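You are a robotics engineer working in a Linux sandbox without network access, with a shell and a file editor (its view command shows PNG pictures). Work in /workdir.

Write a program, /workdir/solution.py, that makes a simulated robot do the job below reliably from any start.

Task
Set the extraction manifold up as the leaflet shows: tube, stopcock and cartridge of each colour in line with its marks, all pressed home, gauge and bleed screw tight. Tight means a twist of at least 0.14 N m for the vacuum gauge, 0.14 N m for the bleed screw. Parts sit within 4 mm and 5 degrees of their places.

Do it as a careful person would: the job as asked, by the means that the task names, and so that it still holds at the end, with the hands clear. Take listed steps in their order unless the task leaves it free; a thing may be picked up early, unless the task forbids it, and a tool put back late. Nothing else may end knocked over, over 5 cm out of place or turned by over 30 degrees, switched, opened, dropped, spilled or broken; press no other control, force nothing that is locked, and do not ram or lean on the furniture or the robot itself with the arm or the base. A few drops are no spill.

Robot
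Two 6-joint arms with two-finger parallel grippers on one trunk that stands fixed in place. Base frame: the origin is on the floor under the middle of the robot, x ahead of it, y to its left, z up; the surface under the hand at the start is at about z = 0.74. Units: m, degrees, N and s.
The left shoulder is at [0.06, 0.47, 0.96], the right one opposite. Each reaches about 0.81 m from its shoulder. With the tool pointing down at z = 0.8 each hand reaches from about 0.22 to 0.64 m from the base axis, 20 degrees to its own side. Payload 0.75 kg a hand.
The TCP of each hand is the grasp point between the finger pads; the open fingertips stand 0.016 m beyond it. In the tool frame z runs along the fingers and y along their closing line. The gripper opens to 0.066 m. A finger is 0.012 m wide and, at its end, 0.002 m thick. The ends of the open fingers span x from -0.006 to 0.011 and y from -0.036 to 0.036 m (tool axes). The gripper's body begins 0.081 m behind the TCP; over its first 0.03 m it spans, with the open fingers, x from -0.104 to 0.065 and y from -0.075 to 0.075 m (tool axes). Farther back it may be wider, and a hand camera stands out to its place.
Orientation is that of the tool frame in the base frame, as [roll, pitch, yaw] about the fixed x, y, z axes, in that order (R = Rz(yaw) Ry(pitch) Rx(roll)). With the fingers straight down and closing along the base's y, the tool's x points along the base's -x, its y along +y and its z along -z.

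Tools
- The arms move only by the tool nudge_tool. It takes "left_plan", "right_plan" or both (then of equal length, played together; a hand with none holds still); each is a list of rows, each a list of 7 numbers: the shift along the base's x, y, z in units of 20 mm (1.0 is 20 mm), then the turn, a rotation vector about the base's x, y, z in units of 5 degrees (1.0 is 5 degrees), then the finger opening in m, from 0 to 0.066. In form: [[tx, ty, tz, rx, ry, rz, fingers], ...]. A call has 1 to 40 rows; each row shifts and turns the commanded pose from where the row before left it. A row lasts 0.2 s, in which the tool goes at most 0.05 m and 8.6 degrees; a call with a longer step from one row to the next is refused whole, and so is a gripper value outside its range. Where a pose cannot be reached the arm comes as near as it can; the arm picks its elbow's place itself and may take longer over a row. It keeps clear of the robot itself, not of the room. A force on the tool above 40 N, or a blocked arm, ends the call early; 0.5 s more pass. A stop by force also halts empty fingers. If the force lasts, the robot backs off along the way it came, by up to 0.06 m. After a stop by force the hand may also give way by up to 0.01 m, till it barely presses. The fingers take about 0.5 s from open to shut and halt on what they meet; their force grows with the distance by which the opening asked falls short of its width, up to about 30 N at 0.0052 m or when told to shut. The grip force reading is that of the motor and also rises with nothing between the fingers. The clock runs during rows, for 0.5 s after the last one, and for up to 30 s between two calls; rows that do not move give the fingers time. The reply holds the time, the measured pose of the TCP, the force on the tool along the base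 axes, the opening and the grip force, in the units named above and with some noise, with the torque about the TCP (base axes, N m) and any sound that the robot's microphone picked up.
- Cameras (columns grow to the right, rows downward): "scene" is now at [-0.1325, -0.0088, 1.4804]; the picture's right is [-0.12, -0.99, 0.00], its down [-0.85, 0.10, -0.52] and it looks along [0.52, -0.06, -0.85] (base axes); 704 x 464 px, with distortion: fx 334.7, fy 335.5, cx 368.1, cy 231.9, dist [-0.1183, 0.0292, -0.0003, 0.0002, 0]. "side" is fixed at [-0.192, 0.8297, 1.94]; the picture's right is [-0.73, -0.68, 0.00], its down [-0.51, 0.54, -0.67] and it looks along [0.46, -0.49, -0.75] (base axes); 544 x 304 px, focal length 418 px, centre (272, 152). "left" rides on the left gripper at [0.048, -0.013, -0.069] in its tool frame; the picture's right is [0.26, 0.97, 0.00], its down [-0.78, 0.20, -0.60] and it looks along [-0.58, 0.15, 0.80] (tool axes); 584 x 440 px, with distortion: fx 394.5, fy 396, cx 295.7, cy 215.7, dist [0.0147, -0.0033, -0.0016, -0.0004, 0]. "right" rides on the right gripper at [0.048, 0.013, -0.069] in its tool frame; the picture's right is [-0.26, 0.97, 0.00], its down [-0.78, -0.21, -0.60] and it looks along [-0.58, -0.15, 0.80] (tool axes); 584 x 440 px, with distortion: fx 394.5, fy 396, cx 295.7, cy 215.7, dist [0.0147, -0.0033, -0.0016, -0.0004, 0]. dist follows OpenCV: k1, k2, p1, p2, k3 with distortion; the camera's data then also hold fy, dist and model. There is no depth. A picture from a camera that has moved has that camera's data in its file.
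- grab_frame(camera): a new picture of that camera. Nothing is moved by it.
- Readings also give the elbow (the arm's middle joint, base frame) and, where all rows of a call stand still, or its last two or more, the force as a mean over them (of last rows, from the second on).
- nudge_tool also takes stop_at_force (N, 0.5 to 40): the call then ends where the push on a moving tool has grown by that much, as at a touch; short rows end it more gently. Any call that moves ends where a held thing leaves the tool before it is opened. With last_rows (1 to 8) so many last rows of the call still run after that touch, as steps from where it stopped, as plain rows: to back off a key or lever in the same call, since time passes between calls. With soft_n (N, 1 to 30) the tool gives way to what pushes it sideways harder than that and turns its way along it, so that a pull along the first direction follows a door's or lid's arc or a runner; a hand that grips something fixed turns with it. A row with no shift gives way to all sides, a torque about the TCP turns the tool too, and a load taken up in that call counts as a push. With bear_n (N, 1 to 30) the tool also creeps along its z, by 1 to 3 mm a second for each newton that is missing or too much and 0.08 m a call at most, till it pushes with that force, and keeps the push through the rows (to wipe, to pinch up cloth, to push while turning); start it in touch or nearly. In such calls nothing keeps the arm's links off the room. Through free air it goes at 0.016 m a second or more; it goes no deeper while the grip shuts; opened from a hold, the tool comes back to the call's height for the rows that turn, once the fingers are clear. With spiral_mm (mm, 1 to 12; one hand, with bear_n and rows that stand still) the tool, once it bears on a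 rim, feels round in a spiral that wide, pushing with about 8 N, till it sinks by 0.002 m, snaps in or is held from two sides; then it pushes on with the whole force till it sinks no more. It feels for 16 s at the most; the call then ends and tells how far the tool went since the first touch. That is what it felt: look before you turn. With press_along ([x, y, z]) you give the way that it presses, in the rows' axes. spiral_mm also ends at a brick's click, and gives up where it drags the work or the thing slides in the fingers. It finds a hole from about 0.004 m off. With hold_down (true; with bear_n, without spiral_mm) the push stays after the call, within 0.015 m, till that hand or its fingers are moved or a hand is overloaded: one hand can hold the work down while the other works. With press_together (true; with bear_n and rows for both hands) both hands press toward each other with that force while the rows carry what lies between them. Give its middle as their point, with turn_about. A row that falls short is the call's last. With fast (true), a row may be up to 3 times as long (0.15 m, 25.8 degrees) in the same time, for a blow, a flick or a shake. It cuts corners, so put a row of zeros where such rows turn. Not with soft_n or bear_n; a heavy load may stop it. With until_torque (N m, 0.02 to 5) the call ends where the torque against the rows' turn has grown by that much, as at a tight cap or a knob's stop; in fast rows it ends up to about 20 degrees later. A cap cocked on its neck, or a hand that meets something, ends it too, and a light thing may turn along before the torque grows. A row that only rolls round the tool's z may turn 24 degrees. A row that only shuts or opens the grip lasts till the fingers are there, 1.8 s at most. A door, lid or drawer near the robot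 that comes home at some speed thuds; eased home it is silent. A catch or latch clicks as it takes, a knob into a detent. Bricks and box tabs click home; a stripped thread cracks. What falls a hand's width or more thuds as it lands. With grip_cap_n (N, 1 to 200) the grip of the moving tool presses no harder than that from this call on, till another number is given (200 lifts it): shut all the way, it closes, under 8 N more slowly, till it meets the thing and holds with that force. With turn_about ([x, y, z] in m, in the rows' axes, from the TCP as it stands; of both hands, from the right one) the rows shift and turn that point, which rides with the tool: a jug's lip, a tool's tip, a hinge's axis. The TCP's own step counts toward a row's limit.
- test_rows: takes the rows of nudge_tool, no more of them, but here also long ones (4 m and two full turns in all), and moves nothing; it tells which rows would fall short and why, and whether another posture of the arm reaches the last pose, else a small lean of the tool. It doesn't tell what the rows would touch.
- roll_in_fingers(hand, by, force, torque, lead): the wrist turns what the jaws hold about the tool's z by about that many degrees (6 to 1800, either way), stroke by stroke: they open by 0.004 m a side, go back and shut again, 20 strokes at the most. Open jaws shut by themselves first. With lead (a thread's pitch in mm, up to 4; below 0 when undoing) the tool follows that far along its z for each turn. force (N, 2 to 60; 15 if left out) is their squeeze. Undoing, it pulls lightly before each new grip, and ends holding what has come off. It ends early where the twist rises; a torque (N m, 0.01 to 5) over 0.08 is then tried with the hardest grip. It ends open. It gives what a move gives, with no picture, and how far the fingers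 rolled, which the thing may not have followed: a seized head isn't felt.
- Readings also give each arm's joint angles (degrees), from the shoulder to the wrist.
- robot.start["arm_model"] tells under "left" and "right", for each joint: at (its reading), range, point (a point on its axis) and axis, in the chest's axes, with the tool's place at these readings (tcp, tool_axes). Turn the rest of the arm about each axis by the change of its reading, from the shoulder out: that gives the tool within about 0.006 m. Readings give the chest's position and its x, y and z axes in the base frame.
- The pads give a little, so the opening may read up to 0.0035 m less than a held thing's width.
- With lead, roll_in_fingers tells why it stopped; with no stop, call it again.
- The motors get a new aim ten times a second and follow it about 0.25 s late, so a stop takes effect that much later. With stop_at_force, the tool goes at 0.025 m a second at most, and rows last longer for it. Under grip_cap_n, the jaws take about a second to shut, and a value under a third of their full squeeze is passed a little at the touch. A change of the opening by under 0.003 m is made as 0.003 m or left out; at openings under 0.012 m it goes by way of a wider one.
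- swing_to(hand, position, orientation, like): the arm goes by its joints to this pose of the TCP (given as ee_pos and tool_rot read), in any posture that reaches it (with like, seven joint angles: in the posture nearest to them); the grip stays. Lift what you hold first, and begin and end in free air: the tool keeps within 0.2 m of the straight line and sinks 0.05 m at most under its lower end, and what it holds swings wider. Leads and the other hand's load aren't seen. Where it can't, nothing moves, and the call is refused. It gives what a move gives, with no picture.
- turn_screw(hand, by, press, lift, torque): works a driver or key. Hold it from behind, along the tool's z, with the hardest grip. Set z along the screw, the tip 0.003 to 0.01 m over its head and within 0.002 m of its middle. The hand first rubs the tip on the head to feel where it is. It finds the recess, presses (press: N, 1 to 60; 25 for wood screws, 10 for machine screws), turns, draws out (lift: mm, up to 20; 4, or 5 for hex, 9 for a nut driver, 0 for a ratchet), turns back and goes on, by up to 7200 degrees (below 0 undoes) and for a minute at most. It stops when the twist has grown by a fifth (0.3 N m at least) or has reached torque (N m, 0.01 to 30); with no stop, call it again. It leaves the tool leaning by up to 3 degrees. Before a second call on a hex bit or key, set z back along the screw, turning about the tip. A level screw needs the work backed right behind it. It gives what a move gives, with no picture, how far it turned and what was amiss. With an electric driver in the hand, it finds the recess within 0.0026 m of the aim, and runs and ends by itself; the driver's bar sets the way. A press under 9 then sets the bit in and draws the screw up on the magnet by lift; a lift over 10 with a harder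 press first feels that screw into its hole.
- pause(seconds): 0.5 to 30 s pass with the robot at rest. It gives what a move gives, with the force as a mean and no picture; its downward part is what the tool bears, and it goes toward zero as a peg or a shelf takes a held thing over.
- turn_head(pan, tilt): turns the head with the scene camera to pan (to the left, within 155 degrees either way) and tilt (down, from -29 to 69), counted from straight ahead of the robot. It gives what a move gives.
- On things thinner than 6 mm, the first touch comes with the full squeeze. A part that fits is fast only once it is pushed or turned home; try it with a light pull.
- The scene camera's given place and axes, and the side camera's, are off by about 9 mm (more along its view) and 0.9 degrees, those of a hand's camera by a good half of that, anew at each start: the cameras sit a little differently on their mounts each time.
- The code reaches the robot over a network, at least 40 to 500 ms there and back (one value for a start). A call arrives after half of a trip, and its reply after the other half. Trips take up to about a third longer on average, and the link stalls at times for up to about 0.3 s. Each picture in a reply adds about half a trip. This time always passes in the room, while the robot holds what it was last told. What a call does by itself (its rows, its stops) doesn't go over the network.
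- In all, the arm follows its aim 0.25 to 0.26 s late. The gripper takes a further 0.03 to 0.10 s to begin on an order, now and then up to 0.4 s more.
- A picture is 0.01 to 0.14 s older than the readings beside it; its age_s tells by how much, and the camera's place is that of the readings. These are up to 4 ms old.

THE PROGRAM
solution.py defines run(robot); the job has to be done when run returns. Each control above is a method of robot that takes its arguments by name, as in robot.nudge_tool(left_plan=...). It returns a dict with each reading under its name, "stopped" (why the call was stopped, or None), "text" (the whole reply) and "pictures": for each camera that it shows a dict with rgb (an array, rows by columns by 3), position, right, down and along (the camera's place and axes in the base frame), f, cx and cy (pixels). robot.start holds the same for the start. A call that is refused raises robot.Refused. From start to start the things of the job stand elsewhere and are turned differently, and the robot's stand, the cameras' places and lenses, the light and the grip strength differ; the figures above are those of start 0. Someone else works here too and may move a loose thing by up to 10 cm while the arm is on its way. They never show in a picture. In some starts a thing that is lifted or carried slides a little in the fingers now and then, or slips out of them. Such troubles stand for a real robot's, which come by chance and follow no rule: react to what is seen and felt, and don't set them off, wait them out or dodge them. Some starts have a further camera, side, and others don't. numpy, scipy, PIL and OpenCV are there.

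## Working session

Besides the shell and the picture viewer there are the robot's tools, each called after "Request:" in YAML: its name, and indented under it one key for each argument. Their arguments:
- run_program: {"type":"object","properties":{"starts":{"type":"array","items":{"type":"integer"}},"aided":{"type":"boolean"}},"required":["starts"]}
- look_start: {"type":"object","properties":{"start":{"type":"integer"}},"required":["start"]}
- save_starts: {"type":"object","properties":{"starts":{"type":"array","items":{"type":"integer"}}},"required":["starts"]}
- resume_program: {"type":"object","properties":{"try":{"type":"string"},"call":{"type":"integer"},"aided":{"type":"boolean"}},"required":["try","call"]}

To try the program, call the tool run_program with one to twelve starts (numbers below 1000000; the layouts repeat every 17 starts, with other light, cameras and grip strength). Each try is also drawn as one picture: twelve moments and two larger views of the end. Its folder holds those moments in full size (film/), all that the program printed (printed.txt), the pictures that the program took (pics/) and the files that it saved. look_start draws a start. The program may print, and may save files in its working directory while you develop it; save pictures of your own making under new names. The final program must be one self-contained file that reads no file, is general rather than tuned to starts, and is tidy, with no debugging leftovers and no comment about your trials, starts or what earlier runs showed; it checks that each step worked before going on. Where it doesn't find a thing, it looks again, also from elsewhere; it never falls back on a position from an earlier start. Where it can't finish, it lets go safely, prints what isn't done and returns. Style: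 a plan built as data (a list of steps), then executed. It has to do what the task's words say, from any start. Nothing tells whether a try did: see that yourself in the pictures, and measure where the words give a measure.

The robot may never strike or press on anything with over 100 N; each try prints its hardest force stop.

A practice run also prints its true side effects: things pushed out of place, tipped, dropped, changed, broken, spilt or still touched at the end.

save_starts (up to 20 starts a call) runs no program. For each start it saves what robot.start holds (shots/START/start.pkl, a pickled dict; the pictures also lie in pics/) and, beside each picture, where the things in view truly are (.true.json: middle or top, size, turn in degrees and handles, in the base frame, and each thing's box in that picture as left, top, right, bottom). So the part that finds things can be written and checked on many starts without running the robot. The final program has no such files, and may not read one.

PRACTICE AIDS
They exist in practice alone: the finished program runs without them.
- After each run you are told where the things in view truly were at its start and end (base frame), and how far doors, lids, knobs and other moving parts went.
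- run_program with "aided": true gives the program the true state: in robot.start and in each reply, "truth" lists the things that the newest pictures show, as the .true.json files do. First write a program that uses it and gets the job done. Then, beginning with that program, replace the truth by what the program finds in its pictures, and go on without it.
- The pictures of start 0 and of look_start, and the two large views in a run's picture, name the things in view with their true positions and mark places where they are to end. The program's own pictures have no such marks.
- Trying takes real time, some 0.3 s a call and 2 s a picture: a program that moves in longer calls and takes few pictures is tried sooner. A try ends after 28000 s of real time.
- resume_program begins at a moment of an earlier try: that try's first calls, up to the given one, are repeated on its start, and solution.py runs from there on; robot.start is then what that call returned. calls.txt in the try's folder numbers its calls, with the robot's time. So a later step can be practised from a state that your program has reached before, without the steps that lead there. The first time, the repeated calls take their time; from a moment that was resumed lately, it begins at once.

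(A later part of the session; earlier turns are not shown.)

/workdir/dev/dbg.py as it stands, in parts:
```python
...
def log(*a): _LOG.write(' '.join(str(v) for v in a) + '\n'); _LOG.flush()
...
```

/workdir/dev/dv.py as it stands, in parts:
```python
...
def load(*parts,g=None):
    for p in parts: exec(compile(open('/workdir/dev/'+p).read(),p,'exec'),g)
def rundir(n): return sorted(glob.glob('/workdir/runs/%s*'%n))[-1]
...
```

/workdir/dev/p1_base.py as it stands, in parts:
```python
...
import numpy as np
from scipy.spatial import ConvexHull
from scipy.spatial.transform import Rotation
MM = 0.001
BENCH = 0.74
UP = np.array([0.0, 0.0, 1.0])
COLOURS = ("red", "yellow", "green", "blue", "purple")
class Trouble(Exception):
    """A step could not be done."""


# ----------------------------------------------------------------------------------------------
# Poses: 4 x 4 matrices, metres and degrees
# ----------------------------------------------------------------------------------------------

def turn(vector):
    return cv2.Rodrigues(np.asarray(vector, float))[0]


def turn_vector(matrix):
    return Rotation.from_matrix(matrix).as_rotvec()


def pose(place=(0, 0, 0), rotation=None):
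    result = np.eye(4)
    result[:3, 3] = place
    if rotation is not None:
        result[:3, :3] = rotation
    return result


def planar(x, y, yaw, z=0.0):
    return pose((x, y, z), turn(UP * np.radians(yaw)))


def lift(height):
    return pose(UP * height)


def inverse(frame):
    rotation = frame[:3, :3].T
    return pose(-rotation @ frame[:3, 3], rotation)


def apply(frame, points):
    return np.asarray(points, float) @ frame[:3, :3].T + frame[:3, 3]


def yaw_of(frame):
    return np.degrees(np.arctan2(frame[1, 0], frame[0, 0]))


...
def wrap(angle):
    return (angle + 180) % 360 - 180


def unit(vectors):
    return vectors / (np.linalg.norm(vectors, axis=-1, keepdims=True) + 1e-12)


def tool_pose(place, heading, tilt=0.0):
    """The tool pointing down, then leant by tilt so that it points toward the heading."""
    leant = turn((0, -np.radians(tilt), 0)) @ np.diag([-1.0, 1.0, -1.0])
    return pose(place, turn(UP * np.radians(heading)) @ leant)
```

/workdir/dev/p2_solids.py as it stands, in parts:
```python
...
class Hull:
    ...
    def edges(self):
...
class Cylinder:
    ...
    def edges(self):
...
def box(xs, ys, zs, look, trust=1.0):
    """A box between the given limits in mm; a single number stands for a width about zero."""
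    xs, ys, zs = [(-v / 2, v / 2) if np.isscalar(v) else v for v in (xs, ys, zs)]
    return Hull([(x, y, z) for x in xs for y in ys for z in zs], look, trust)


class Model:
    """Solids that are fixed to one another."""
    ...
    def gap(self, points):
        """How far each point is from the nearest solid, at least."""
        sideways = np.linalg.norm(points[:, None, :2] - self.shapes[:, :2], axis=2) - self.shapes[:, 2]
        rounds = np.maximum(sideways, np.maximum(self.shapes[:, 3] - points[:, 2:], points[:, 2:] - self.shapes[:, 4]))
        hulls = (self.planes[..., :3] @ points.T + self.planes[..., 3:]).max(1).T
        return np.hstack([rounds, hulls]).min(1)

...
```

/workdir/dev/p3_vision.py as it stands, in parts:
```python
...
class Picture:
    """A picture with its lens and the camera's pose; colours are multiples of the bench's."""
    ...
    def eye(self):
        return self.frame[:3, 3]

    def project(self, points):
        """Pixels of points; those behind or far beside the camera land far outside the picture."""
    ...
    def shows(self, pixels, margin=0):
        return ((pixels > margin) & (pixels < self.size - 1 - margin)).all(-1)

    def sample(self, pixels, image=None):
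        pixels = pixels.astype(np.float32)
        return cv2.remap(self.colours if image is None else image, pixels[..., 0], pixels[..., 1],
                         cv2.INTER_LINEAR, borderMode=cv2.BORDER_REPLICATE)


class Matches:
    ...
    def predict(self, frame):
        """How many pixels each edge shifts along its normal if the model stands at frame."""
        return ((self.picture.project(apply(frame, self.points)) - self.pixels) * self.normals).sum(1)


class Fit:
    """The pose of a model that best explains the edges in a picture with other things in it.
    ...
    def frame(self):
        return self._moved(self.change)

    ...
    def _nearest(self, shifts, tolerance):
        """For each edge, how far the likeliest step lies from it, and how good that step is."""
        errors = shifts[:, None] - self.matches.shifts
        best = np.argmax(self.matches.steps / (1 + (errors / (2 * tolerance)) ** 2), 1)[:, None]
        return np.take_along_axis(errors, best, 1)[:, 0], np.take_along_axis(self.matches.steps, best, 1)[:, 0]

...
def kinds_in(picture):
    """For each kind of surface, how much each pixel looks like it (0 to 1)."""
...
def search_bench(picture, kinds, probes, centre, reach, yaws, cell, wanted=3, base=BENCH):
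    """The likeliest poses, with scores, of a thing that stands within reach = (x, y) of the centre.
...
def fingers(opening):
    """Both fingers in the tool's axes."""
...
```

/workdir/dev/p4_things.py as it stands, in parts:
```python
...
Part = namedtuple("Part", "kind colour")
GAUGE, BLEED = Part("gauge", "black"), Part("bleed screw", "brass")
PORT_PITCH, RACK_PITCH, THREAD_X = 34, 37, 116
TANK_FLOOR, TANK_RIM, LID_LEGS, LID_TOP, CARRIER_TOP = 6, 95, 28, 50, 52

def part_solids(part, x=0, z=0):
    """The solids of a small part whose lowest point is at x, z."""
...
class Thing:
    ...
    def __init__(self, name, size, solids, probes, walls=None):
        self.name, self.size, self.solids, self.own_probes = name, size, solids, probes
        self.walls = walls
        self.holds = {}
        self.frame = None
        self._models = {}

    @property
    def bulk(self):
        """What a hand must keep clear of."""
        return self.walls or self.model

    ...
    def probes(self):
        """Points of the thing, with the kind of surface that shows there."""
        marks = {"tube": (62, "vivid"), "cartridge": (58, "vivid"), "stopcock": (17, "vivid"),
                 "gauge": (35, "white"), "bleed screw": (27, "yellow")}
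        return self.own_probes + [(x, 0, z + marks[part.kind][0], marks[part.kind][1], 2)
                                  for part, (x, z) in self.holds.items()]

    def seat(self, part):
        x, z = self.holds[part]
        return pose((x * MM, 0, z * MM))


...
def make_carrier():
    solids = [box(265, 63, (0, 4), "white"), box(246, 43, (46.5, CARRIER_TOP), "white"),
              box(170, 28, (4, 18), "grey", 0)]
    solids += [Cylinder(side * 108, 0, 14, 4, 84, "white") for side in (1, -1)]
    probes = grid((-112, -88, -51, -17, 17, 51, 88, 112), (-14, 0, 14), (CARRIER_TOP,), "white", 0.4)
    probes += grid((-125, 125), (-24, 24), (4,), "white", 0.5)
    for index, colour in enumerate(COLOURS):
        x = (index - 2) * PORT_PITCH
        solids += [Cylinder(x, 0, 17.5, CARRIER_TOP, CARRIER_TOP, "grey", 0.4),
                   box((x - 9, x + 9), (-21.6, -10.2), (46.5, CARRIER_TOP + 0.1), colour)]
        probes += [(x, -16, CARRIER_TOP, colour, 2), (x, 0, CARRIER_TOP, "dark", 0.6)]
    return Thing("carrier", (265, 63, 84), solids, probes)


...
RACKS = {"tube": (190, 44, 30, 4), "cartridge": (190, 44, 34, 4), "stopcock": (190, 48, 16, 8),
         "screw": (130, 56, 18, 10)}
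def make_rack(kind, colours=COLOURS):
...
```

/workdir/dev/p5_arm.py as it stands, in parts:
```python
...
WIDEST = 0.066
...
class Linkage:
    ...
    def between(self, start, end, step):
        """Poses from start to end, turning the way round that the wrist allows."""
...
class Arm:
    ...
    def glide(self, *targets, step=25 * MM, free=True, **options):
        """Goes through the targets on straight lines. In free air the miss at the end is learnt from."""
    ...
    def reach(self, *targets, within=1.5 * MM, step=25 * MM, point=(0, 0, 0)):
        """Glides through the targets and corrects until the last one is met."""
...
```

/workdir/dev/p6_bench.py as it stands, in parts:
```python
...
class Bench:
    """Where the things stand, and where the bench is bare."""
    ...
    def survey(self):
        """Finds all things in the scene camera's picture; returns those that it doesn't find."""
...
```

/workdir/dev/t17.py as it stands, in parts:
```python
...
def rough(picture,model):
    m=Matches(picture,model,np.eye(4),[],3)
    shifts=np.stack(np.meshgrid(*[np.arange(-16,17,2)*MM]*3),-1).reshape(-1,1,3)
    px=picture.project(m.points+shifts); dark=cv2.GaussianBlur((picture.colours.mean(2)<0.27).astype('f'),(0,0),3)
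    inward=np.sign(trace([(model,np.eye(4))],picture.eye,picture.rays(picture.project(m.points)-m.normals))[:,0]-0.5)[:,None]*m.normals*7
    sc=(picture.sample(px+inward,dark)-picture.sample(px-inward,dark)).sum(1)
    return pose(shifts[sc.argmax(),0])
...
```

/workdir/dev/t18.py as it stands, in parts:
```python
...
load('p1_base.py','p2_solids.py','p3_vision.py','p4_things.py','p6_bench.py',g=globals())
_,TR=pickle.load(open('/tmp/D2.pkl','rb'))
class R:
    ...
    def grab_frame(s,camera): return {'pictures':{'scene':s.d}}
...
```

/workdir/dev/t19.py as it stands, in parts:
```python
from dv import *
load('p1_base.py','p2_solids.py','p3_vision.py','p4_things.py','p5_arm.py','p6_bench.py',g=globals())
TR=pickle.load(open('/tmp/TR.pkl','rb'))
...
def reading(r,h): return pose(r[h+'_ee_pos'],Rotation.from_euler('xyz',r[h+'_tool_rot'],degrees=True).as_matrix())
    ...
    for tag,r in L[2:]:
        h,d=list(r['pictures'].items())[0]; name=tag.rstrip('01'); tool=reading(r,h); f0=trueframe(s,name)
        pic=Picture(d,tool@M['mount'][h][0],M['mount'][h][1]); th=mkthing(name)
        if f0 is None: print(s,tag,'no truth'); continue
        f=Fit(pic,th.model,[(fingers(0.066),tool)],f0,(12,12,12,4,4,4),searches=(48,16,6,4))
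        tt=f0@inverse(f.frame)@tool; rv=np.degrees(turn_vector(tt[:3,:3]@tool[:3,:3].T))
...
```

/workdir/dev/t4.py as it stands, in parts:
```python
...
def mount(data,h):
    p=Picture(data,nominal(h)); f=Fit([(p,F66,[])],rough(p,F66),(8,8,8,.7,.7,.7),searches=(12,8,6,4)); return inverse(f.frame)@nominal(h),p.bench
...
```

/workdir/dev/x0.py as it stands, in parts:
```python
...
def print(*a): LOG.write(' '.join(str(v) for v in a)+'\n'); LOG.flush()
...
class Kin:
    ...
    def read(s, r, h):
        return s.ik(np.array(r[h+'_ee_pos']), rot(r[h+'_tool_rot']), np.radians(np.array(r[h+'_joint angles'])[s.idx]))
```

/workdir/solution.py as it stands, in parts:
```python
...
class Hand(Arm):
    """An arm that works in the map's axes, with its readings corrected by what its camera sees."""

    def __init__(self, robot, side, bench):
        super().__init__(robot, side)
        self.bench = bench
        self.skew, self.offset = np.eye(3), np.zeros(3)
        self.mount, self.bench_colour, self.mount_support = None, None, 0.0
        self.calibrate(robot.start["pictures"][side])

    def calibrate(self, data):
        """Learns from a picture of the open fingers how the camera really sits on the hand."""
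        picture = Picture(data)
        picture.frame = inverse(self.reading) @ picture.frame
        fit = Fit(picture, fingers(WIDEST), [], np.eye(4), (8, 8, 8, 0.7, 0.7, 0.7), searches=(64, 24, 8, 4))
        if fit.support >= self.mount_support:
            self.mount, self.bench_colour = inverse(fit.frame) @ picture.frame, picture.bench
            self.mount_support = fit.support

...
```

```bash
cd /workdir/dev; python - <<'P'
s=open('p4_things.py').read()
s=s.replace('''box(265, 63, (0, 4), "white"), box(246, 43, (46.5, CARRIER_TOP), "white"),
              box(170, 28, (4, 18), "grey", 0)]''','''box(265, 62, (0, 4), "white"), box(244, 38, (47, CARRIER_TOP), "white"),
              box(170, 32, (4, 20), "grey", 0)]''')
s=s.replace('box((x - 9, x + 9), (-21.6, -10.2), (46.5, CARRIER_TOP + 0.1), colour)','box((x - 9, x + 9), (-19.1, -11.5), (47, CARRIER_TOP + 0.1), colour)')
s=s.replace('(x, -16, CARRIER_TOP, colour, 2)','(x, -15, CARRIER_TOP, colour, 2)').replace('(-14, 0, 14), (CARRIER_TOP,)','(-13, 0, 13), (CARRIER_TOP,)').replace('(265, 63, 84)','(265, 62, 84)')
s=s.replace('''        self.holds = {}
        self.frame = None
''','''        self.holds = {}
        self.frame = None
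        self.stack = [self]
''')
s=s.replace('''    def seat(self, part):''','''    def move_to(self, frame):
        """Moves it on the map, with all that it stands on or that stands on it."""
        change = frame @ inverse(self.frame)
        for thing in self.stack:
            thing.frame = change @ thing.frame

    def seat(self, part):''')
open('p4_things.py','w').write(s)
P
cat > p7_hand.py <<'P'
# ----------------------------------------------------------------------------------------------
# The hands: arms that see
# ----------------------------------------------------------------------------------------------

STRETCH = 0.975
# Slack of a fit (mm, degrees) and its searches (pixels): at a first look, and at a look soon after another.
FIRST_LOOK = {"slack": (12, 12, 6, 2, 2, 4), "searches": (48, 16, 6, 4)}
NEXT_LOOK = {"slack": (4, 4, 3, 0.7, 0.7, 1), "searches": (16, 6, 4)}
Load = namedtuple("Load", "model grip slack")


def hand_points(opening):
    """Points all over the fingers, the camera and the front of the gripper, in the tool's axes."""
    points = []
    for z in np.arange(16, -61, -5.0):
        half, thick = min(5 + 0.28 * (16 - z), 17.6) + 10 * (z < -32), min(1.7 + 0.436 * (16 - z), 26)
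        middle = max(3.5 - 0.078 * (16 - z), 0)
        points += [(middle + x, side * (opening / MM / 2 + y), z)
                   for side in (1, -1) for x in (-half, 0, half) for y in (0.1 * (16 - z), thick)]
    points += [(x, y, z) for x, z in ((32, -82), (48, -69), (66, -56), (78, -74)) for y in np.arange(-36, 37, 9)]
    points += [(x, y, -81) for x in np.linspace(-104, 65, 9) for y in np.linspace(-75, 75, 9)]
    return np.array(points) * MM


def sound(fit):
    return fit.support > 0.45 and fit.weakest > 0.25 and fit.doubt < 2.5 * MM


class Hand(Arm):
    """An arm that works in the map's axes, with its readings corrected by what its camera sees."""

    def __init__(self, robot, side, bench):
        super().__init__(robot, side)
        self.bench = bench
        self.skew, self.offset = np.eye(3), np.zeros(3)
        self.load = None
        self.mount, self.bench_colour, self.mount_support = None, None, 0.0
        self.calibrate(robot.start["pictures"][side])

    def calibrate(self, data):
        """Learns from a picture of the open fingers how the camera really sits on the hand."""
        picture = Picture(data)
        picture.frame = inverse(self.reading) @ picture.frame
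        fit = Fit(picture, fingers(WIDEST), [], np.eye(4), (8, 8, 8, 0.7, 0.7, 0.7), searches=(64, 24, 8, 4))
        if fit.support >= self.mount_support:
            self.mount, self.bench_colour = inverse(fit.frame) @ picture.frame, picture.bench
            self.mount_support = fit.support

    @property
    def tool(self):
        return pose(self.reading[:3, 3] + self.offset, self.skew @ self.reading[:3, :3])

    def raw(self, targets):
        """The readings at which the tool is at the targets."""
        readings = np.array(targets)
        readings[..., :3, 3] -= self.offset
        readings[..., :3, :3] = self.skew.T @ readings[..., :3, :3]
        return readings

    def stretch(self, targets):
        return self.linkage.stretch(self.raw(targets))

    def bearing(self, place):
        """The heading from the shoulder to a place."""
        x, y = place[:2] - self.linkage.shoulder[:2]
        return np.degrees(np.arctan2(y, x))

    # Seeing

    def grab(self):
        return self.robot.grab_frame(camera=self.side)["pictures"][self.side]

    def picture(self):
        return Picture(self.grab(), self.tool @ self.mount, self.bench_colour)

    def scene(self, without):
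        """What the camera may see besides one model."""
        scene = [(fingers(self.width), self.tool)]
        scene += [(t.model, t.frame) for t in self.bench.things if np.linalg.norm((t.frame - self.tool)[:3, 3]) < 0.45]
        if self.load:
            scene.append((self.load.model, self.tool @ self.load.grip))
        return [(model, frame) for model, frame in scene if model is not without]

    def find(self, picture, thing, focus=(0, 0, 0), manner=FIRST_LOOK):
        """The fit of a thing at its place on the map or else some way from it, if there is a sound one."""
        others = self.scene(thing.model)
        fit = Fit(picture, thing.model, others, thing.frame, pivot=focus, **manner)
        if not sound(fit):
            guesses = search_bench(picture, kinds_in(picture), thing.probes, thing.frame[:2, 3], (0.12, 0.12),
                                   yaw_of(thing.frame) + np.arange(-30, 31, 3), 3 * MM, base=thing.frame[2, 3])
            fits = [Fit(picture, thing.model, others, guess, pivot=focus, **FIRST_LOOK) for _, guess in guesses]
            fit = max(fits, key=lambda f: sound(f) * f.support)
        return fit if sound(fit) else None

    def settle(self, thing, seen, yaw_known=False):
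        """The thing stands level at a known height, which corrects the hand; the hand then places the thing."""
        in_tool = inverse(self.tool) @ seen
        upright = planar(0, 0, yaw_of(thing.frame if yaw_known else seen))[:3, :3]
        self.skew = upright @ seen[:3, :3].T @ self.skew
        self.offset[2] += thing.frame[2, 3] - (self.tool @ in_tool)[2, 3]
        thing.move_to(self.tool @ in_tool)

    def look(self, thing, focus=(0, 0, 0), manner=NEXT_LOOK):
        """Places the thing anew on the map, and the load in the hand, from one picture."""
        picture = self.picture()
        if self.load:
            self.regard_load(picture)
        fit = self.find(picture, thing, focus, manner)
        if not fit:
            raise Lost(thing)
        self.settle(thing, fit.frame)
        return fit

    def regard_load(self, picture):
        model, grip, slack = self.load
        pivot = inverse(grip)[:3, 3]
        fit = Fit(picture, model, self.scene(model), self.tool @ grip, slack, pivot, searches=(16, 6, 4))
        if fit.support > 0.4:
            self.load = Load(model, inverse(self.tool) @ fit.frame, slack)
        return fit

    def view(self, place, heading, tilt, distance):
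        """A pose from which the place shows just beyond the gap between the fingertips."""
        ray = unit(np.array([20, 0, 16]) * MM - self.mount[:3, 3])
        return self.within_reach(tool_pose(place, heading, tilt) @ pose(-self.mount[:3, 3] - distance * ray))

    # Moving

    def within_reach(self, target):
        """The target, drawn toward the shoulder as far as need be."""
        while self.stretch(target) > STRETCH:
            target = pose(unit((self.linkage.shoulder - target[:3, 3]) * (1, 1, 0)) * 5 * MM) @ target
        return target

    def clearance(self, tools, points, without=()):
        """How near the points, given in the tool's axes, come to the bench or to a thing on it."""
        points = np.vstack([apply(tool, points) for tool in tools])
        least = points[:, 2].min() - BENCH
        for thing in self.bench.things:
            if thing not in without:
                local = apply(inverse(thing.frame), points)
                corners = thing.bulk.corners
                near = ((local > corners.min(0) - least) & (local < corners.max(0) + least)).all(1)
                least = min(least, thing.bulk.gap(local[near]).min(initial=least))
        return least

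    def go(self, *targets, within=1.5 * MM, **options):
        self.reach(*self.raw(targets), within=within, **options)

    def travel(self, target, within=4 * MM):
        """Goes to the target, rising as far as it takes to pass over everything on the way."""
        start, points = self.tool, hand_points(self.opening)
        if self.load:
            points = np.vstack([points, apply(self.load.grip, self.load.model.edges(UP)[0][::4])])
        for height in np.arange(max(start[2, 3], target[2, 3]), BENCH + 0.4, 0.015):
            first, last = [lift(height - end[2, 3]) @ end for end in (start, target)]
            route = [self.within_reach(p) for p in [first] + self.linkage.between(first, last, 20 * MM)]
            if self.clearance(route, points) > 18 * MM:
                break
        self.go(*route, target, within=within, step=40 * MM)

    def park(self):
        x, y, _ = self.linkage.shoulder
        self.travel(tool_pose((x + 0.24, y, BENCH + 0.29), 0), within=40 * MM)
P
python - <<'P'
s=open('/workdir/dev/p1_base.py').read()
s=s.replace('''    """A step could not be done."""
''','''    """A step could not be done."""


class Lost(Trouble):
    """A thing is not where the map has it."""

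    def __init__(self, thing):
        super().__init__(f"the {thing.name} was not found")
        self.thing = thing
''').replace("from scipy.spatial import ConvexHull","from scipy.optimize import least_squares, linear_sum_assignment\nfrom scipy.spatial import ConvexHull")
open('/workdir/dev/p1_base.py','w').write(s)
P
cat > t22.py <<'P'
from t19 import *
from t18 import R
load('p7_hand.py',g=globals())
def read_colours(picture,kinds,rack,frame):
    part,(_,foot)=next(iter(rack.holds.items()))
    band=[s for s in part_solids(part,0,foot) if s.look==part.colour][0].shape
    pts=np.array([[(x*MM+dx,0,z) for dx in(-3*MM,0,3*MM) for z in np.linspace(band[3],band[4],8)[1:-1]] for x in (np.arange(5)-2)*RACK_PITCH])
    px=picture.project(apply(frame,pts))
    ev=np.array([(picture.sample(px,kinds[c])*picture.shows(px)).mean(1) for c in COLOURS]).T
    order=linear_sum_assignment(-ev)[1]
    return [COLOURS[k] for k in order],ev[np.arange(5),order]
for s in range(9,17):
    L=pickle.load(open(rundir('010_start%d'%s)+'/log.pkl','rb')); M=dict(L)['map']
    for tag,r in L[2:]:
        if 'rack' not in tag: continue
        h,d=list(r['pictures'].items())[0]; tool=reading(r,h); pic=Picture(d,tool@M['mount'][h][0],M['mount'][h][1]); K=kinds_in(pic); k=tag.split()[0]
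        f0=M['frames'][tag]; out=[]
        others=[(fingers(0.066),tool)]
        for kind,flip in ([('tube',0),('cartridge',0)] if k in('tube','cartridge') else [(k,0),(k,180)]):
            rack=make_rack(kind); g=search_bench(pic,K,rack.probes,f0[:2,3],(.045,.045),yaw_of(f0)+flip+np.arange(-10,11,2),2*MM,1)[0]
            if kind!='screw': cols,ev=read_colours(pic,K,rack,g[1]); rack=make_rack(kind,cols)
            f=Fit(pic,rack.model,others,g[1],**FIRST_LOOK); o='%s%d sc%.2f s%.2f w%.2f n%d'%(kind[:4],flip,g[0],f.support,f.weakest,f.matches.count)
            if kind!='screw': c2,e2=read_colours(pic,K,rack,f.frame); o+=' '+''.join(c[0] for c in cols)+'/'+''.join(c[0] for c in c2)+' %.2f %.2f'%tuple(np.sort(e2)[:2])
            if kind=='stopcock':
                px=pic.project(apply(f.frame,np.array([[(x,-13,z) for z in(20,23,26)] for x in (np.arange(5)-2)*37])*MM)); o+=' blade %.2f'%pic.sample(px,K['vivid']).mean()
            out.append(o)
        print(s,k[:4],' | '.join(out))
P
sed -i "s#^_,TR=pickle.load(open('/tmp/D2.pkl','rb'))#TR=pickle.load(open('/tmp/TR.pkl','rb'))#" t18.py; python t22.py
```

```text
9 cart tube0 sc0.84 s0.66 w0.27 n353 brgpy/brgpy 0.26 0.34 | cart0 sc0.83 s0.97 w0.97 n330 brgpy/brgpy 0.62 0.79
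9 tube tube0 sc0.78 s0.91 w0.66 n316 ybprg/ybprg 0.69 0.70 | cart0 sc0.77 s0.71 w0.26 n290 ybprg/ybprg 0.93 0.95
9 scre scre0 sc0.72 s0.92 w0.75 n127 | scre180 sc0.51 s0.34 w0.03 n168
9 stop stop0 sc0.53 s0.96 w0.96 n166 gpryb/gpryb 0.00 0.00 blade 0.59 | stop180 sc0.53 s0.93 w0.89 n165 byrgp/byrgp 0.00 0.00 blade 0.00
10 cart tube0 sc0.90 s0.64 w0.31 n370 brgpy/brgpy 0.43 0.44 | cart0 sc0.90 s0.97 w0.91 n357 brgpy/brgpy 0.83 0.83
10 tube tube0 sc0.89 s0.94 w0.85 n360 ybprg/ybprg 0.82 0.83 | cart0 sc0.87 s0.73 w0.41 n341 ybprg/ybprg 0.93 0.94
10 scre scre0 sc0.69 s0.77 w0.33 n126 | scre180 sc0.52 s0.13 w0.03 n164
10 stop stop0 sc0.80 s0.97 w0.97 n287 gpryb/gpryb 0.11 0.62 blade 0.99 | stop180 sc0.80 s0.95 w0.92 n275 byrpg/byrpg 0.11 0.62 blade 0.02
11 cart tube0 sc0.69 s0.69 w0.28 n310 brgpy/brgpy 0.34 0.34 | cart0 sc0.71 s0.96 w0.94 n281 brgpy/brgpy 0.66 0.73
11 tube tube0 sc0.70 s0.95 w0.95 n302 ybprg/ybprg 0.53 0.63 | cart0 sc0.67 s0.71 w0.17 n275 ybprg/ybprg 0.60 0.89
11 scre scre0 sc0.62 s0.91 w0.82 n107 | scre180 sc0.41 s0.54 w0.10 n107
11 stop stop0 sc0.76 s0.98 w0.98 n282 gpryb/gpryb 0.22 0.55 blade 0.90 | stop180 sc0.76 s0.94 w0.91 n269 byrpg/byrpg 0.21 0.55 blade 0.01
12 cart tube0 sc0.84 s0.62 w0.35 n355 brgpy/brgpy 0.25 0.33 | cart0 sc0.83 s0.80 w0.41 n350 brgpy/brgpy 0.40 0.61
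12 tube tube0 sc0.78 s0.76 w0.30 n316 ybprg/ybprg 0.80 0.81 | cart0 sc0.85 s0.47 w0.12 n299 ybprg/ybprg 0.95 0.97
12 scre scre0 sc0.93 s0.95 w0.92 n189 | scre180 sc0.68 s0.76 w0.29 n196
12 stop stop0 sc0.92 s0.97 w0.95 n346 gpryb/gpryb 0.59 0.63 blade 0.89 | stop180 sc0.92 s0.95 w0.92 n333 byrpg/byrpg 0.59 0.63 blade 0.01
13 cart tube0 sc0.91 s0.66 w0.36 n362 brgpy/brgpy 0.25 0.38 | cart0 sc0.91 s0.98 w0.97 n351 brgpy/brgpy 0.69 0.72
13 tube tube0 sc0.89 s0.92 w0.72 n349 ybprg/ybprg 0.82 0.83 | cart0 sc0.86 s0.71 w0.42 n332 ybprg/ybprg 0.93 0.95
13 scre scre0 sc0.87 s0.96 w0.91 n152 | scre180 sc0.62 s0.71 w0.29 n156
13 stop stop0 sc0.78 s0.98 w0.98 n240 gpryb/gpryb 0.06 0.62 blade 0.70 | stop180 sc0.78 s0.96 w0.95 n225 byrpg/byrpg 0.06 0.62 blade 0.01
14 cart tube0 sc0.87 s0.65 w0.29 n348 brgpy/brgpy 0.33 0.34 | cart0 sc0.87 s0.97 w0.97 n325 brgpy/brgpy 0.76 0.80
14 tube tube0 sc0.81 s0.92 w0.59 n319 ybprg/ybprg 0.75 0.77 | cart0 sc0.80 s0.67 w0.24 n304 ybprg/ybprg 0.94 0.97
14 scre scre0 sc0.62 s0.89 w0.70 n97 | scre180 sc0.42 s0.27 w0.02 n142
14 stop stop0 sc0.64 s0.96 w0.85 n201 gpryb/gpryb 0.00 0.26 blade 0.79 | stop180 sc0.64 s0.94 w0.65 n189 byrpg/byrpg 0.00 0.26 blade 0.00
15 cart tube0 sc0.83 s0.96 w0.91 n379 ybprg/ybprg 0.79 0.81 | cart0 sc0.83 s0.73 w0.35 n358 ybprg/ybprg 0.92 0.94
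15 tube tube0 sc0.82 s0.65 w0.29 n398 brgpy/brgpy 0.34 0.34 | cart0 sc0.82 s0.97 w0.96 n368 brgpy/brgpy 0.83 0.83
15 scre scre0 sc0.68 s0.92 w0.72 n117 | scre180 sc0.45 s0.55 w0.19 n113
15 stop stop0 sc0.72 s0.97 w0.95 n241 gpryb/gpryb 0.05 0.59 blade 0.80 | stop180 sc0.72 s0.95 w0.92 n232 byrpg/byrpg 0.05 0.59 blade 0.01
16 cart tube0 sc0.83 s0.64 w0.26 n348 brgpy/brgpy 0.30 0.38 | cart0 sc0.84 s0.98 w0.97 n329 brgpy/brgpy 0.75 0.83
16 tube tube0 sc0.75 s0.93 w0.81 n308 ybprg/ybprg 0.73 0.75 | cart0 sc0.73 s0.71 w0.23 n284 ybprg/ybprg 0.96 0.97
16 scre scre0 sc0.85 s0.93 w0.82 n157 | scre180 sc0.60 s0.53 w0.20 n155
16 stop stop0 sc0.83 s0.97 w0.95 n293 gpryb/gpryb 0.18 0.51 blade 0.85 | stop180 sc0.83 s0.94 w0.93 n287 byrpg/byrpg 0.18 0.51 blade 0.00
```

```bash
cd /workdir/dev; cat > p8_racks.py <<'P'
# ----------------------------------------------------------------------------------------------
# Reading the racks
# ----------------------------------------------------------------------------------------------

def shown(picture, kinds, frame, points, kind):
    """For each row of points of a thing (mm), how much of it looks like a kind of surface."""
    pixels = picture.project(apply(frame, np.array(points) * MM))
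    return (picture.sample(pixels, kinds[kind]) * picture.shows(pixels)).mean(1)


def read_rack(picture, kinds, others, kind, rough):
    """Takes the rack for one of this kind; returns how well that holds, the rack and its fit."""
    rack = make_rack(kind)
    frame = search_bench(picture, kinds, rack.probes, rough[:2, 3], (0.045, 0.045),
                         yaw_of(rough) + np.arange(-10, 11, 2), 2 * MM, 1)[0][1]
    slots, certainty = (np.arange(5) - 2) * RACK_PITCH, 1.0
    for _ in range(2):
        if kind != "screw":
            band = [[(x + dx, 0, RACKS[kind][3] + BANDS[kind] + dz) for dx in (-3, 0, 3) for dz in (-5, -2, 2, 5)]
                    for x in slots]
            evidence = np.array([shown(picture, kinds, frame, band, colour) for colour in COLOURS]).T
            order = linear_sum_assignment(-evidence)[1]
            rack, certainty = make_rack(kind, [COLOURS[k] for k in order]), np.sort(evidence[range(5), order])[1]
        fit = Fit(picture, rack.model, others, frame, **FIRST_LOOK)
        frame = fit.frame
    if kind == "stopcock":
        handles = [[(x, -13, z) for z in (20, 23, 26)] for x in slots]
        certainty = min(certainty, shown(picture, kinds, frame, handles, "vivid").mean())
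    return sound(fit) * (certainty > 0.3) * fit.support, rack, fit


def inspect_rack(hand, rack):
    """Learns from close by what a rack holds. Its direction on the map corrects the hand's."""
    place = rack.frame[:3, 3] + UP * 0.6 * rack.model.corners[:, 2].max()
    facing = hand.bearing(place) + wrap(2 * (yaw_of(rack.frame) + 90 - hand.bearing(place))) / 2
    turned = rack.frame @ planar(0, 0, 180)
    readings = [("screw", rack.frame), ("screw", turned)] if GAUGE in rack.holds else [
        ("tube", rack.frame), ("cartridge", rack.frame), ("stopcock", rack.frame), ("stopcock", turned)]
    for swing, tilt, distance in ((0, 25, 0.235), (20, 15, 0.27), (-20, 30, 0.25)):
        hand.travel(hand.view(place, facing + swing, tilt, distance), within=10 * MM)
        picture = hand.picture()
        kinds, others = kinds_in(picture), hand.scene(rack.model)
        (score, read, fit), frame = max(((read_rack(picture, kinds, others, *r), r[1]) for r in readings),
                                        key=lambda found: found[0][0])
        if score > 0.7:
            read.frame = frame
            hand.bench.racks[hand.bench.racks.index(rack)] = read
            hand.settle(read, fit.frame, yaw_known=True)
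            return read
    raise Lost(rack)
P
python - <<'P'
s=open('/workdir/dev/p4_things.py').read()
s=s.replace('''TANK_FLOOR, TANK_RIM''','''BANDS = {"tube": 62, "cartridge": 57, "stopcock": 17}
TANK_FLOOR, TANK_RIM''',1)
s=s.replace('''        marks = {"tube": (62, "vivid"), "cartridge": (58, "vivid"), "stopcock": (17, "vivid"),
                 "gauge": (35, "white"), "bleed screw": (27, "yellow")}
''','''        marks = {kind: (height, "vivid") for kind, height in BANDS.items()}
        marks.update({"gauge": (35, "white"), "bleed screw": (27, "yellow")})
''')
open('/workdir/dev/p4_things.py','w').write(s)
P
cat > dbg.py <<'P'
import pickle as _pk, time as _time, os as _os, sys as _sys
np.set_printoptions(precision=3, suppress=True, linewidth=200)
_LOG = open('log.txt', 'w'); _REC = []; _S = {'n': 0, 'calls': 0, 'clock': 0.0}
def log(*a): _LOG.write('[%d %.0fs] ' % (_S['calls'], _S['clock']) + ' '.join(str(v) for v in a) + '\n'); _LOG.flush()
def rec(tag, r): _REC.append((tag, r))
def save(): _pk.dump(_REC, open('log.pkl', 'wb'))
def fmt(f): return '(%.1f %.1f %.1f|%.1f %.1f %.1f)' % (*f[:3, 3] * 1e3, *np.degrees(turn_vector(f[:3, :3])))
def _who():
    f, o = _sys._getframe(2), []
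    while f and len(o) < 4:
        if f.f_code.co_name[0] not in '<_': o.append(f.f_code.co_name)
        f = f.f_back
    return '<'.join(o)
_fit0 = Fit.__init__
def _fit(self, picture, model, others, guess, *a, **k):
    _fit0(self, picture, model, others, guess, *a, **k)
    if not hasattr(picture, 'n'): _S['n'] += 1; picture.n = _S['n']; picture.drawn = []
    m = self.matches; who = _who()
    log('   fit p%d %s s%.2f w%.2f d%.2f n%d ch' % (picture.n, who, self.support, self.weakest, self.doubt * 1e3, m.count), (self.change[:3] * 1e3).round(1), np.degrees(self.change[3:]).round(1))
    if 'read_rack' in who and self.support < 0.75: return
    e, q = self._nearest(m.predict(self.frame), 1.0)
    picture.drawn.append((picture.project(apply(self.frame, m.points)), e, q))
    im = np.clip(picture.colours * picture.bench * (170 / picture.bench.mean()), 0, 255).astype('uint8')
    for px, e, q in picture.drawn:
        for p, ee, qq in zip(px, e, q):
            cv2.circle(im, tuple(int(v) for v in np.clip(p, -99, 999) * 16), 12, (0, 255, 0) if abs(ee) < 1.5 and qq > 0.12 else (255, 0, 0) if qq > 0.12 else (0, 200, 255), -1, cv2.LINE_AA, 4)
    im = np.ascontiguousarray(im[::-1, ::-1, ::-1]); cv2.putText(im, 'p%d c%d %s' % (picture.n, _S['calls'], who), (4, 14), 0, 0.42, (0, 255, 255), 1, cv2.LINE_AA)
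    cv2.imwrite('p%03d.jpg' % picture.n, im, [1, 88])
Fit.__init__ = _fit
class Spy:
    def __init__(self, robot): self._r = robot
    def __getattr__(self, name):
        f = getattr(self._r, name)
        if name in ('start', 'Refused'): return f
        def call(*a, **k):
            r = f(*a, **k); _S['calls'] += 1; _S['clock'] = r.get('clock', _S['clock']); _S['last'] = r
            if name != 'grab_frame':
                h = 'left' if 'left_plan' in k or k.get('hand') == 'left' else 'right'; rows = k.get(h + '_plan', [])
                o = {x: v for x, v in k.items() if not x.endswith('plan')}
                log('   ', name[:5], h[0], len(rows), _who(), o or '', 'F', np.array(r[h + '_contact_force']), 'w%.1f' % (r[h + '_grip_width'] * 1e3), 'z%.1f' % (r[h + '_ee_pos'][2] * 1e3), r['stopped'] or '', *[l for l in r['text'].split('\n') if not l.startswith(('left_', 'right_', 'clock', 'chest', 'head'))][:4])
            return r
        return call
P
cat > e8.py <<'P'
def take(hand, rack, part, heading, tilt, height, opening):
    seat=rack.seat(part); focus=seat[:3,3]+UP*height*MM
    def goal(up): return tool_pose(apply(rack.frame,focus)+UP*up,heading,tilt)@pose((-0.002,0,0))
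    hand.opening=opening
    hand.travel(goal(0.06)); hand.look(rack,focus,FIRST_LOOK)
    for up in (0.035,0,0):
        hand.go(goal(up),within=0.8*MM,step=10*MM); hand.look(rack,focus); log('err',fmt(inverse(goal(up))@hand.tool))
    hand.grip(0); held=rack.holds.pop(part)
    hand.load=Load(Model(part_solids(part)),inverse(hand.tool)@rack.frame@seat,(1.5,1.5,2,2,2,2))
    log('grip',fmt(hand.load.grip)); hand.look(rack,focus); log('grip',fmt(hand.load.grip))
    return held,seat,focus
def run(robot):
    robot=Spy(robot); b=Bench(robot); H={h:Hand(robot,h,b) for h in('left','right')}; L,R=H['left'],H['right']
    for h,s in(('left',1),('right',-1)): H[h].reach(tool_pose((0.3,0.47*s,1.03),0),within=0.03)
    robot.turn_head(pan=0,tilt=45); b.survey()
    for r in list(b.racks):
        r=inspect_rack(L if r.frame[1,3]>0 else R,r); log(r.name,[p.colour for p in r.holds],fmt(r.frame))
    K={r.name.split()[0]:r for r in b.racks}
    for hand,other,rack,part,tilt,height,opening in((R,L,K['stopcock'],Part('stopcock','red'),0,34,0.024),(R,L,K['screw'],BLEED,15,33,0.04),(R,L,K['screw'],GAUGE,15,35,0.056),(L,R,K['tube'],Part('tube','red'),10,76,0.028),(L,R,K['cartridge'],Part('cartridge','red'),25,68,0.030)):
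        hd=yaw_of(rack.frame)+90
        held,seat,focus=take(hand,rack,part,hd,tilt,height,opening)
        hand.go(lift(0.05)@hand.tool,step=10*MM); hand.look(rack,focus); log('grip',fmt(hand.load.grip))
        s=1 if hand is L else -1
        hand.travel(tool_pose((0.36,0.06*s,1.0),0,0)); tip=apply(hand.tool@hand.load.grip,(0,0,0.012))
        other.opening=WIDEST; other.travel(other.view(tip,s*65,62,0.2),within=0.005)
        rec('show '+part.kind,dict(own=hand.grab(),other=other.grab(),tool=hand.tool,otool=other.tool,grip=hand.load.grip,mount=hand.mount,omount=other.mount,col=hand.bench_colour,ocol=other.bench_colour,width=hand.width)); save()
        other.go(other.tool@pose((0,0,-0.1)),within=0.02); other.park()
        def goal(up): return rack.frame@seat@lift(up)@inverse(hand.load.grip)
        hand.travel(goal(0.06)); hand.look(rack,focus,FIRST_LOOK)
        top=(rack.size[2]-held[1]+4)*MM
        for up in(top,top,top):
            hand.go(goal(up),within=0.5*MM,step=10*MM); hand.look(rack,focus); log('err',fmt(inverse(rack.frame@seat@lift(up))@hand.tool@hand.load.grip))
        hand.glide(hand.raw(goal(0.001)),step=5*MM,free=False); hand.look(rack,focus); log('err',fmt(inverse(rack.frame@seat)@hand.tool@hand.load.grip))
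        hand.grip(opening); hand.load=None; rack.holds[part]=held; hand.go(lift(0.05)@hand.tool,step=10*MM)
    L.park(); R.park()
P
LIB="p1_base.py p2_solids.py p3_vision.py p4_things.py p5_arm.py p6_bench.py p7_hand.py p8_racks.py"; ./mk.sh $LIB dbg.py e8.py
```

```text
(no output)
```

Request:
run_program:
  starts: [13]

```text
start 13: the program crashed; ended at 204 s after 130 calls; force stops 0; side effects: wj bleed is still touched; picture: runs/011_start13/film.png
truly, at the start (base frame, m): manifold tank middle [0.481, 0.019, 0.787], turned -1.0 degrees; tube carrier middle [0.379, 0.368, 0.782], turned -100.0 degrees; manifold lid middle [0.353, -0.316, 0.765], turned -97.0 degrees; red collection tube middle [0.472, 0.263, 0.781], turned -91.0 degrees; yellow collection tube middle [0.473, 0.374, 0.781], turned -91.0 degrees; green collection tube middle [0.471, 0.226, 0.781], turned -91.0 degrees; blue collection tube middle [0.472, 0.337, 0.781], turned -91.0 degrees; purple collection tube middle [0.472, 0.3, 0.781], turned -91.0 degrees; red stopcock middle [0.445, -0.31, 0.766], turned -90.0 degrees; red cartridge middle [0.564, 0.322, 0.781], turned -89.0 degrees; yellow stopcock middle [0.445, -0.347, 0.766], turned -90.0 degrees; yellow cartridge middle [0.565, 0.211, 0.781], turned -89.0 degrees; green stopcock middle [0.445, -0.236, 0.766], turned -90.0 degrees; green cartridge middle [0.564, 0.285, 0.781], turned -89.0 degrees; blue stopcock middle [0.445, -0.384, 0.766], turned -90.0 degrees; blue cartridge middle [0.563, 0.359, 0.781], turned -89.0 degrees
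truly, at the end (base frame, m): manifold tank middle [0.481, 0.019, 0.787], turned -1.0 degrees; tube carrier middle [0.379, 0.368, 0.782], turned -100.0 degrees; manifold lid middle [0.353, -0.316, 0.765], turned -97.0 degrees; red collection tube middle [0.472, 0.263, 0.781], turned -91.0 degrees; yellow collection tube middle [0.473, 0.374, 0.781], turned -91.0 degrees; green collection tube middle [0.471, 0.226, 0.781], turned -91.0 degrees; blue collection tube middle [0.472, 0.337, 0.781], turned -91.0 degrees; purple collection tube middle [0.472, 0.3, 0.781], turned -91.0 degrees; red stopcock middle [0.445, -0.31, 0.766], turned -90.0 degrees; red cartridge middle [0.564, 0.322, 0.781], turned -89.0 degrees; yellow stopcock middle [0.445, -0.347, 0.766], turned -90.0 degrees; yellow cartridge middle [0.565, 0.211, 0.781], turned -89.0 degrees; green stopcock middle [0.445, -0.236, 0.766], turned -90.0 degrees; green cartridge middle [0.564, 0.285, 0.781], turned -89.0 degrees; blue stopcock middle [0.445, -0.384, 0.766], turned -90.0 degrees; blue cartridge middle [0.563, 0.359, 0.781], turned -89.0 degrees
Traceback (most recent call last):
  File "solution.py", line 1206, in run
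    hand.glide(hand.raw(goal(0.001)),step=5*MM,free=False); hand.look(rack,focus); log('err',fmt(inverse(rack.frame@seat)@hand.tool@hand.load.grip))
                                                            ~~~~~~~~~^^^^^^^^^^^^
  File "solution.py", line 1021, in look
    raise Lost(thing)
<run_path>.Lost: the screw rack was not found
```

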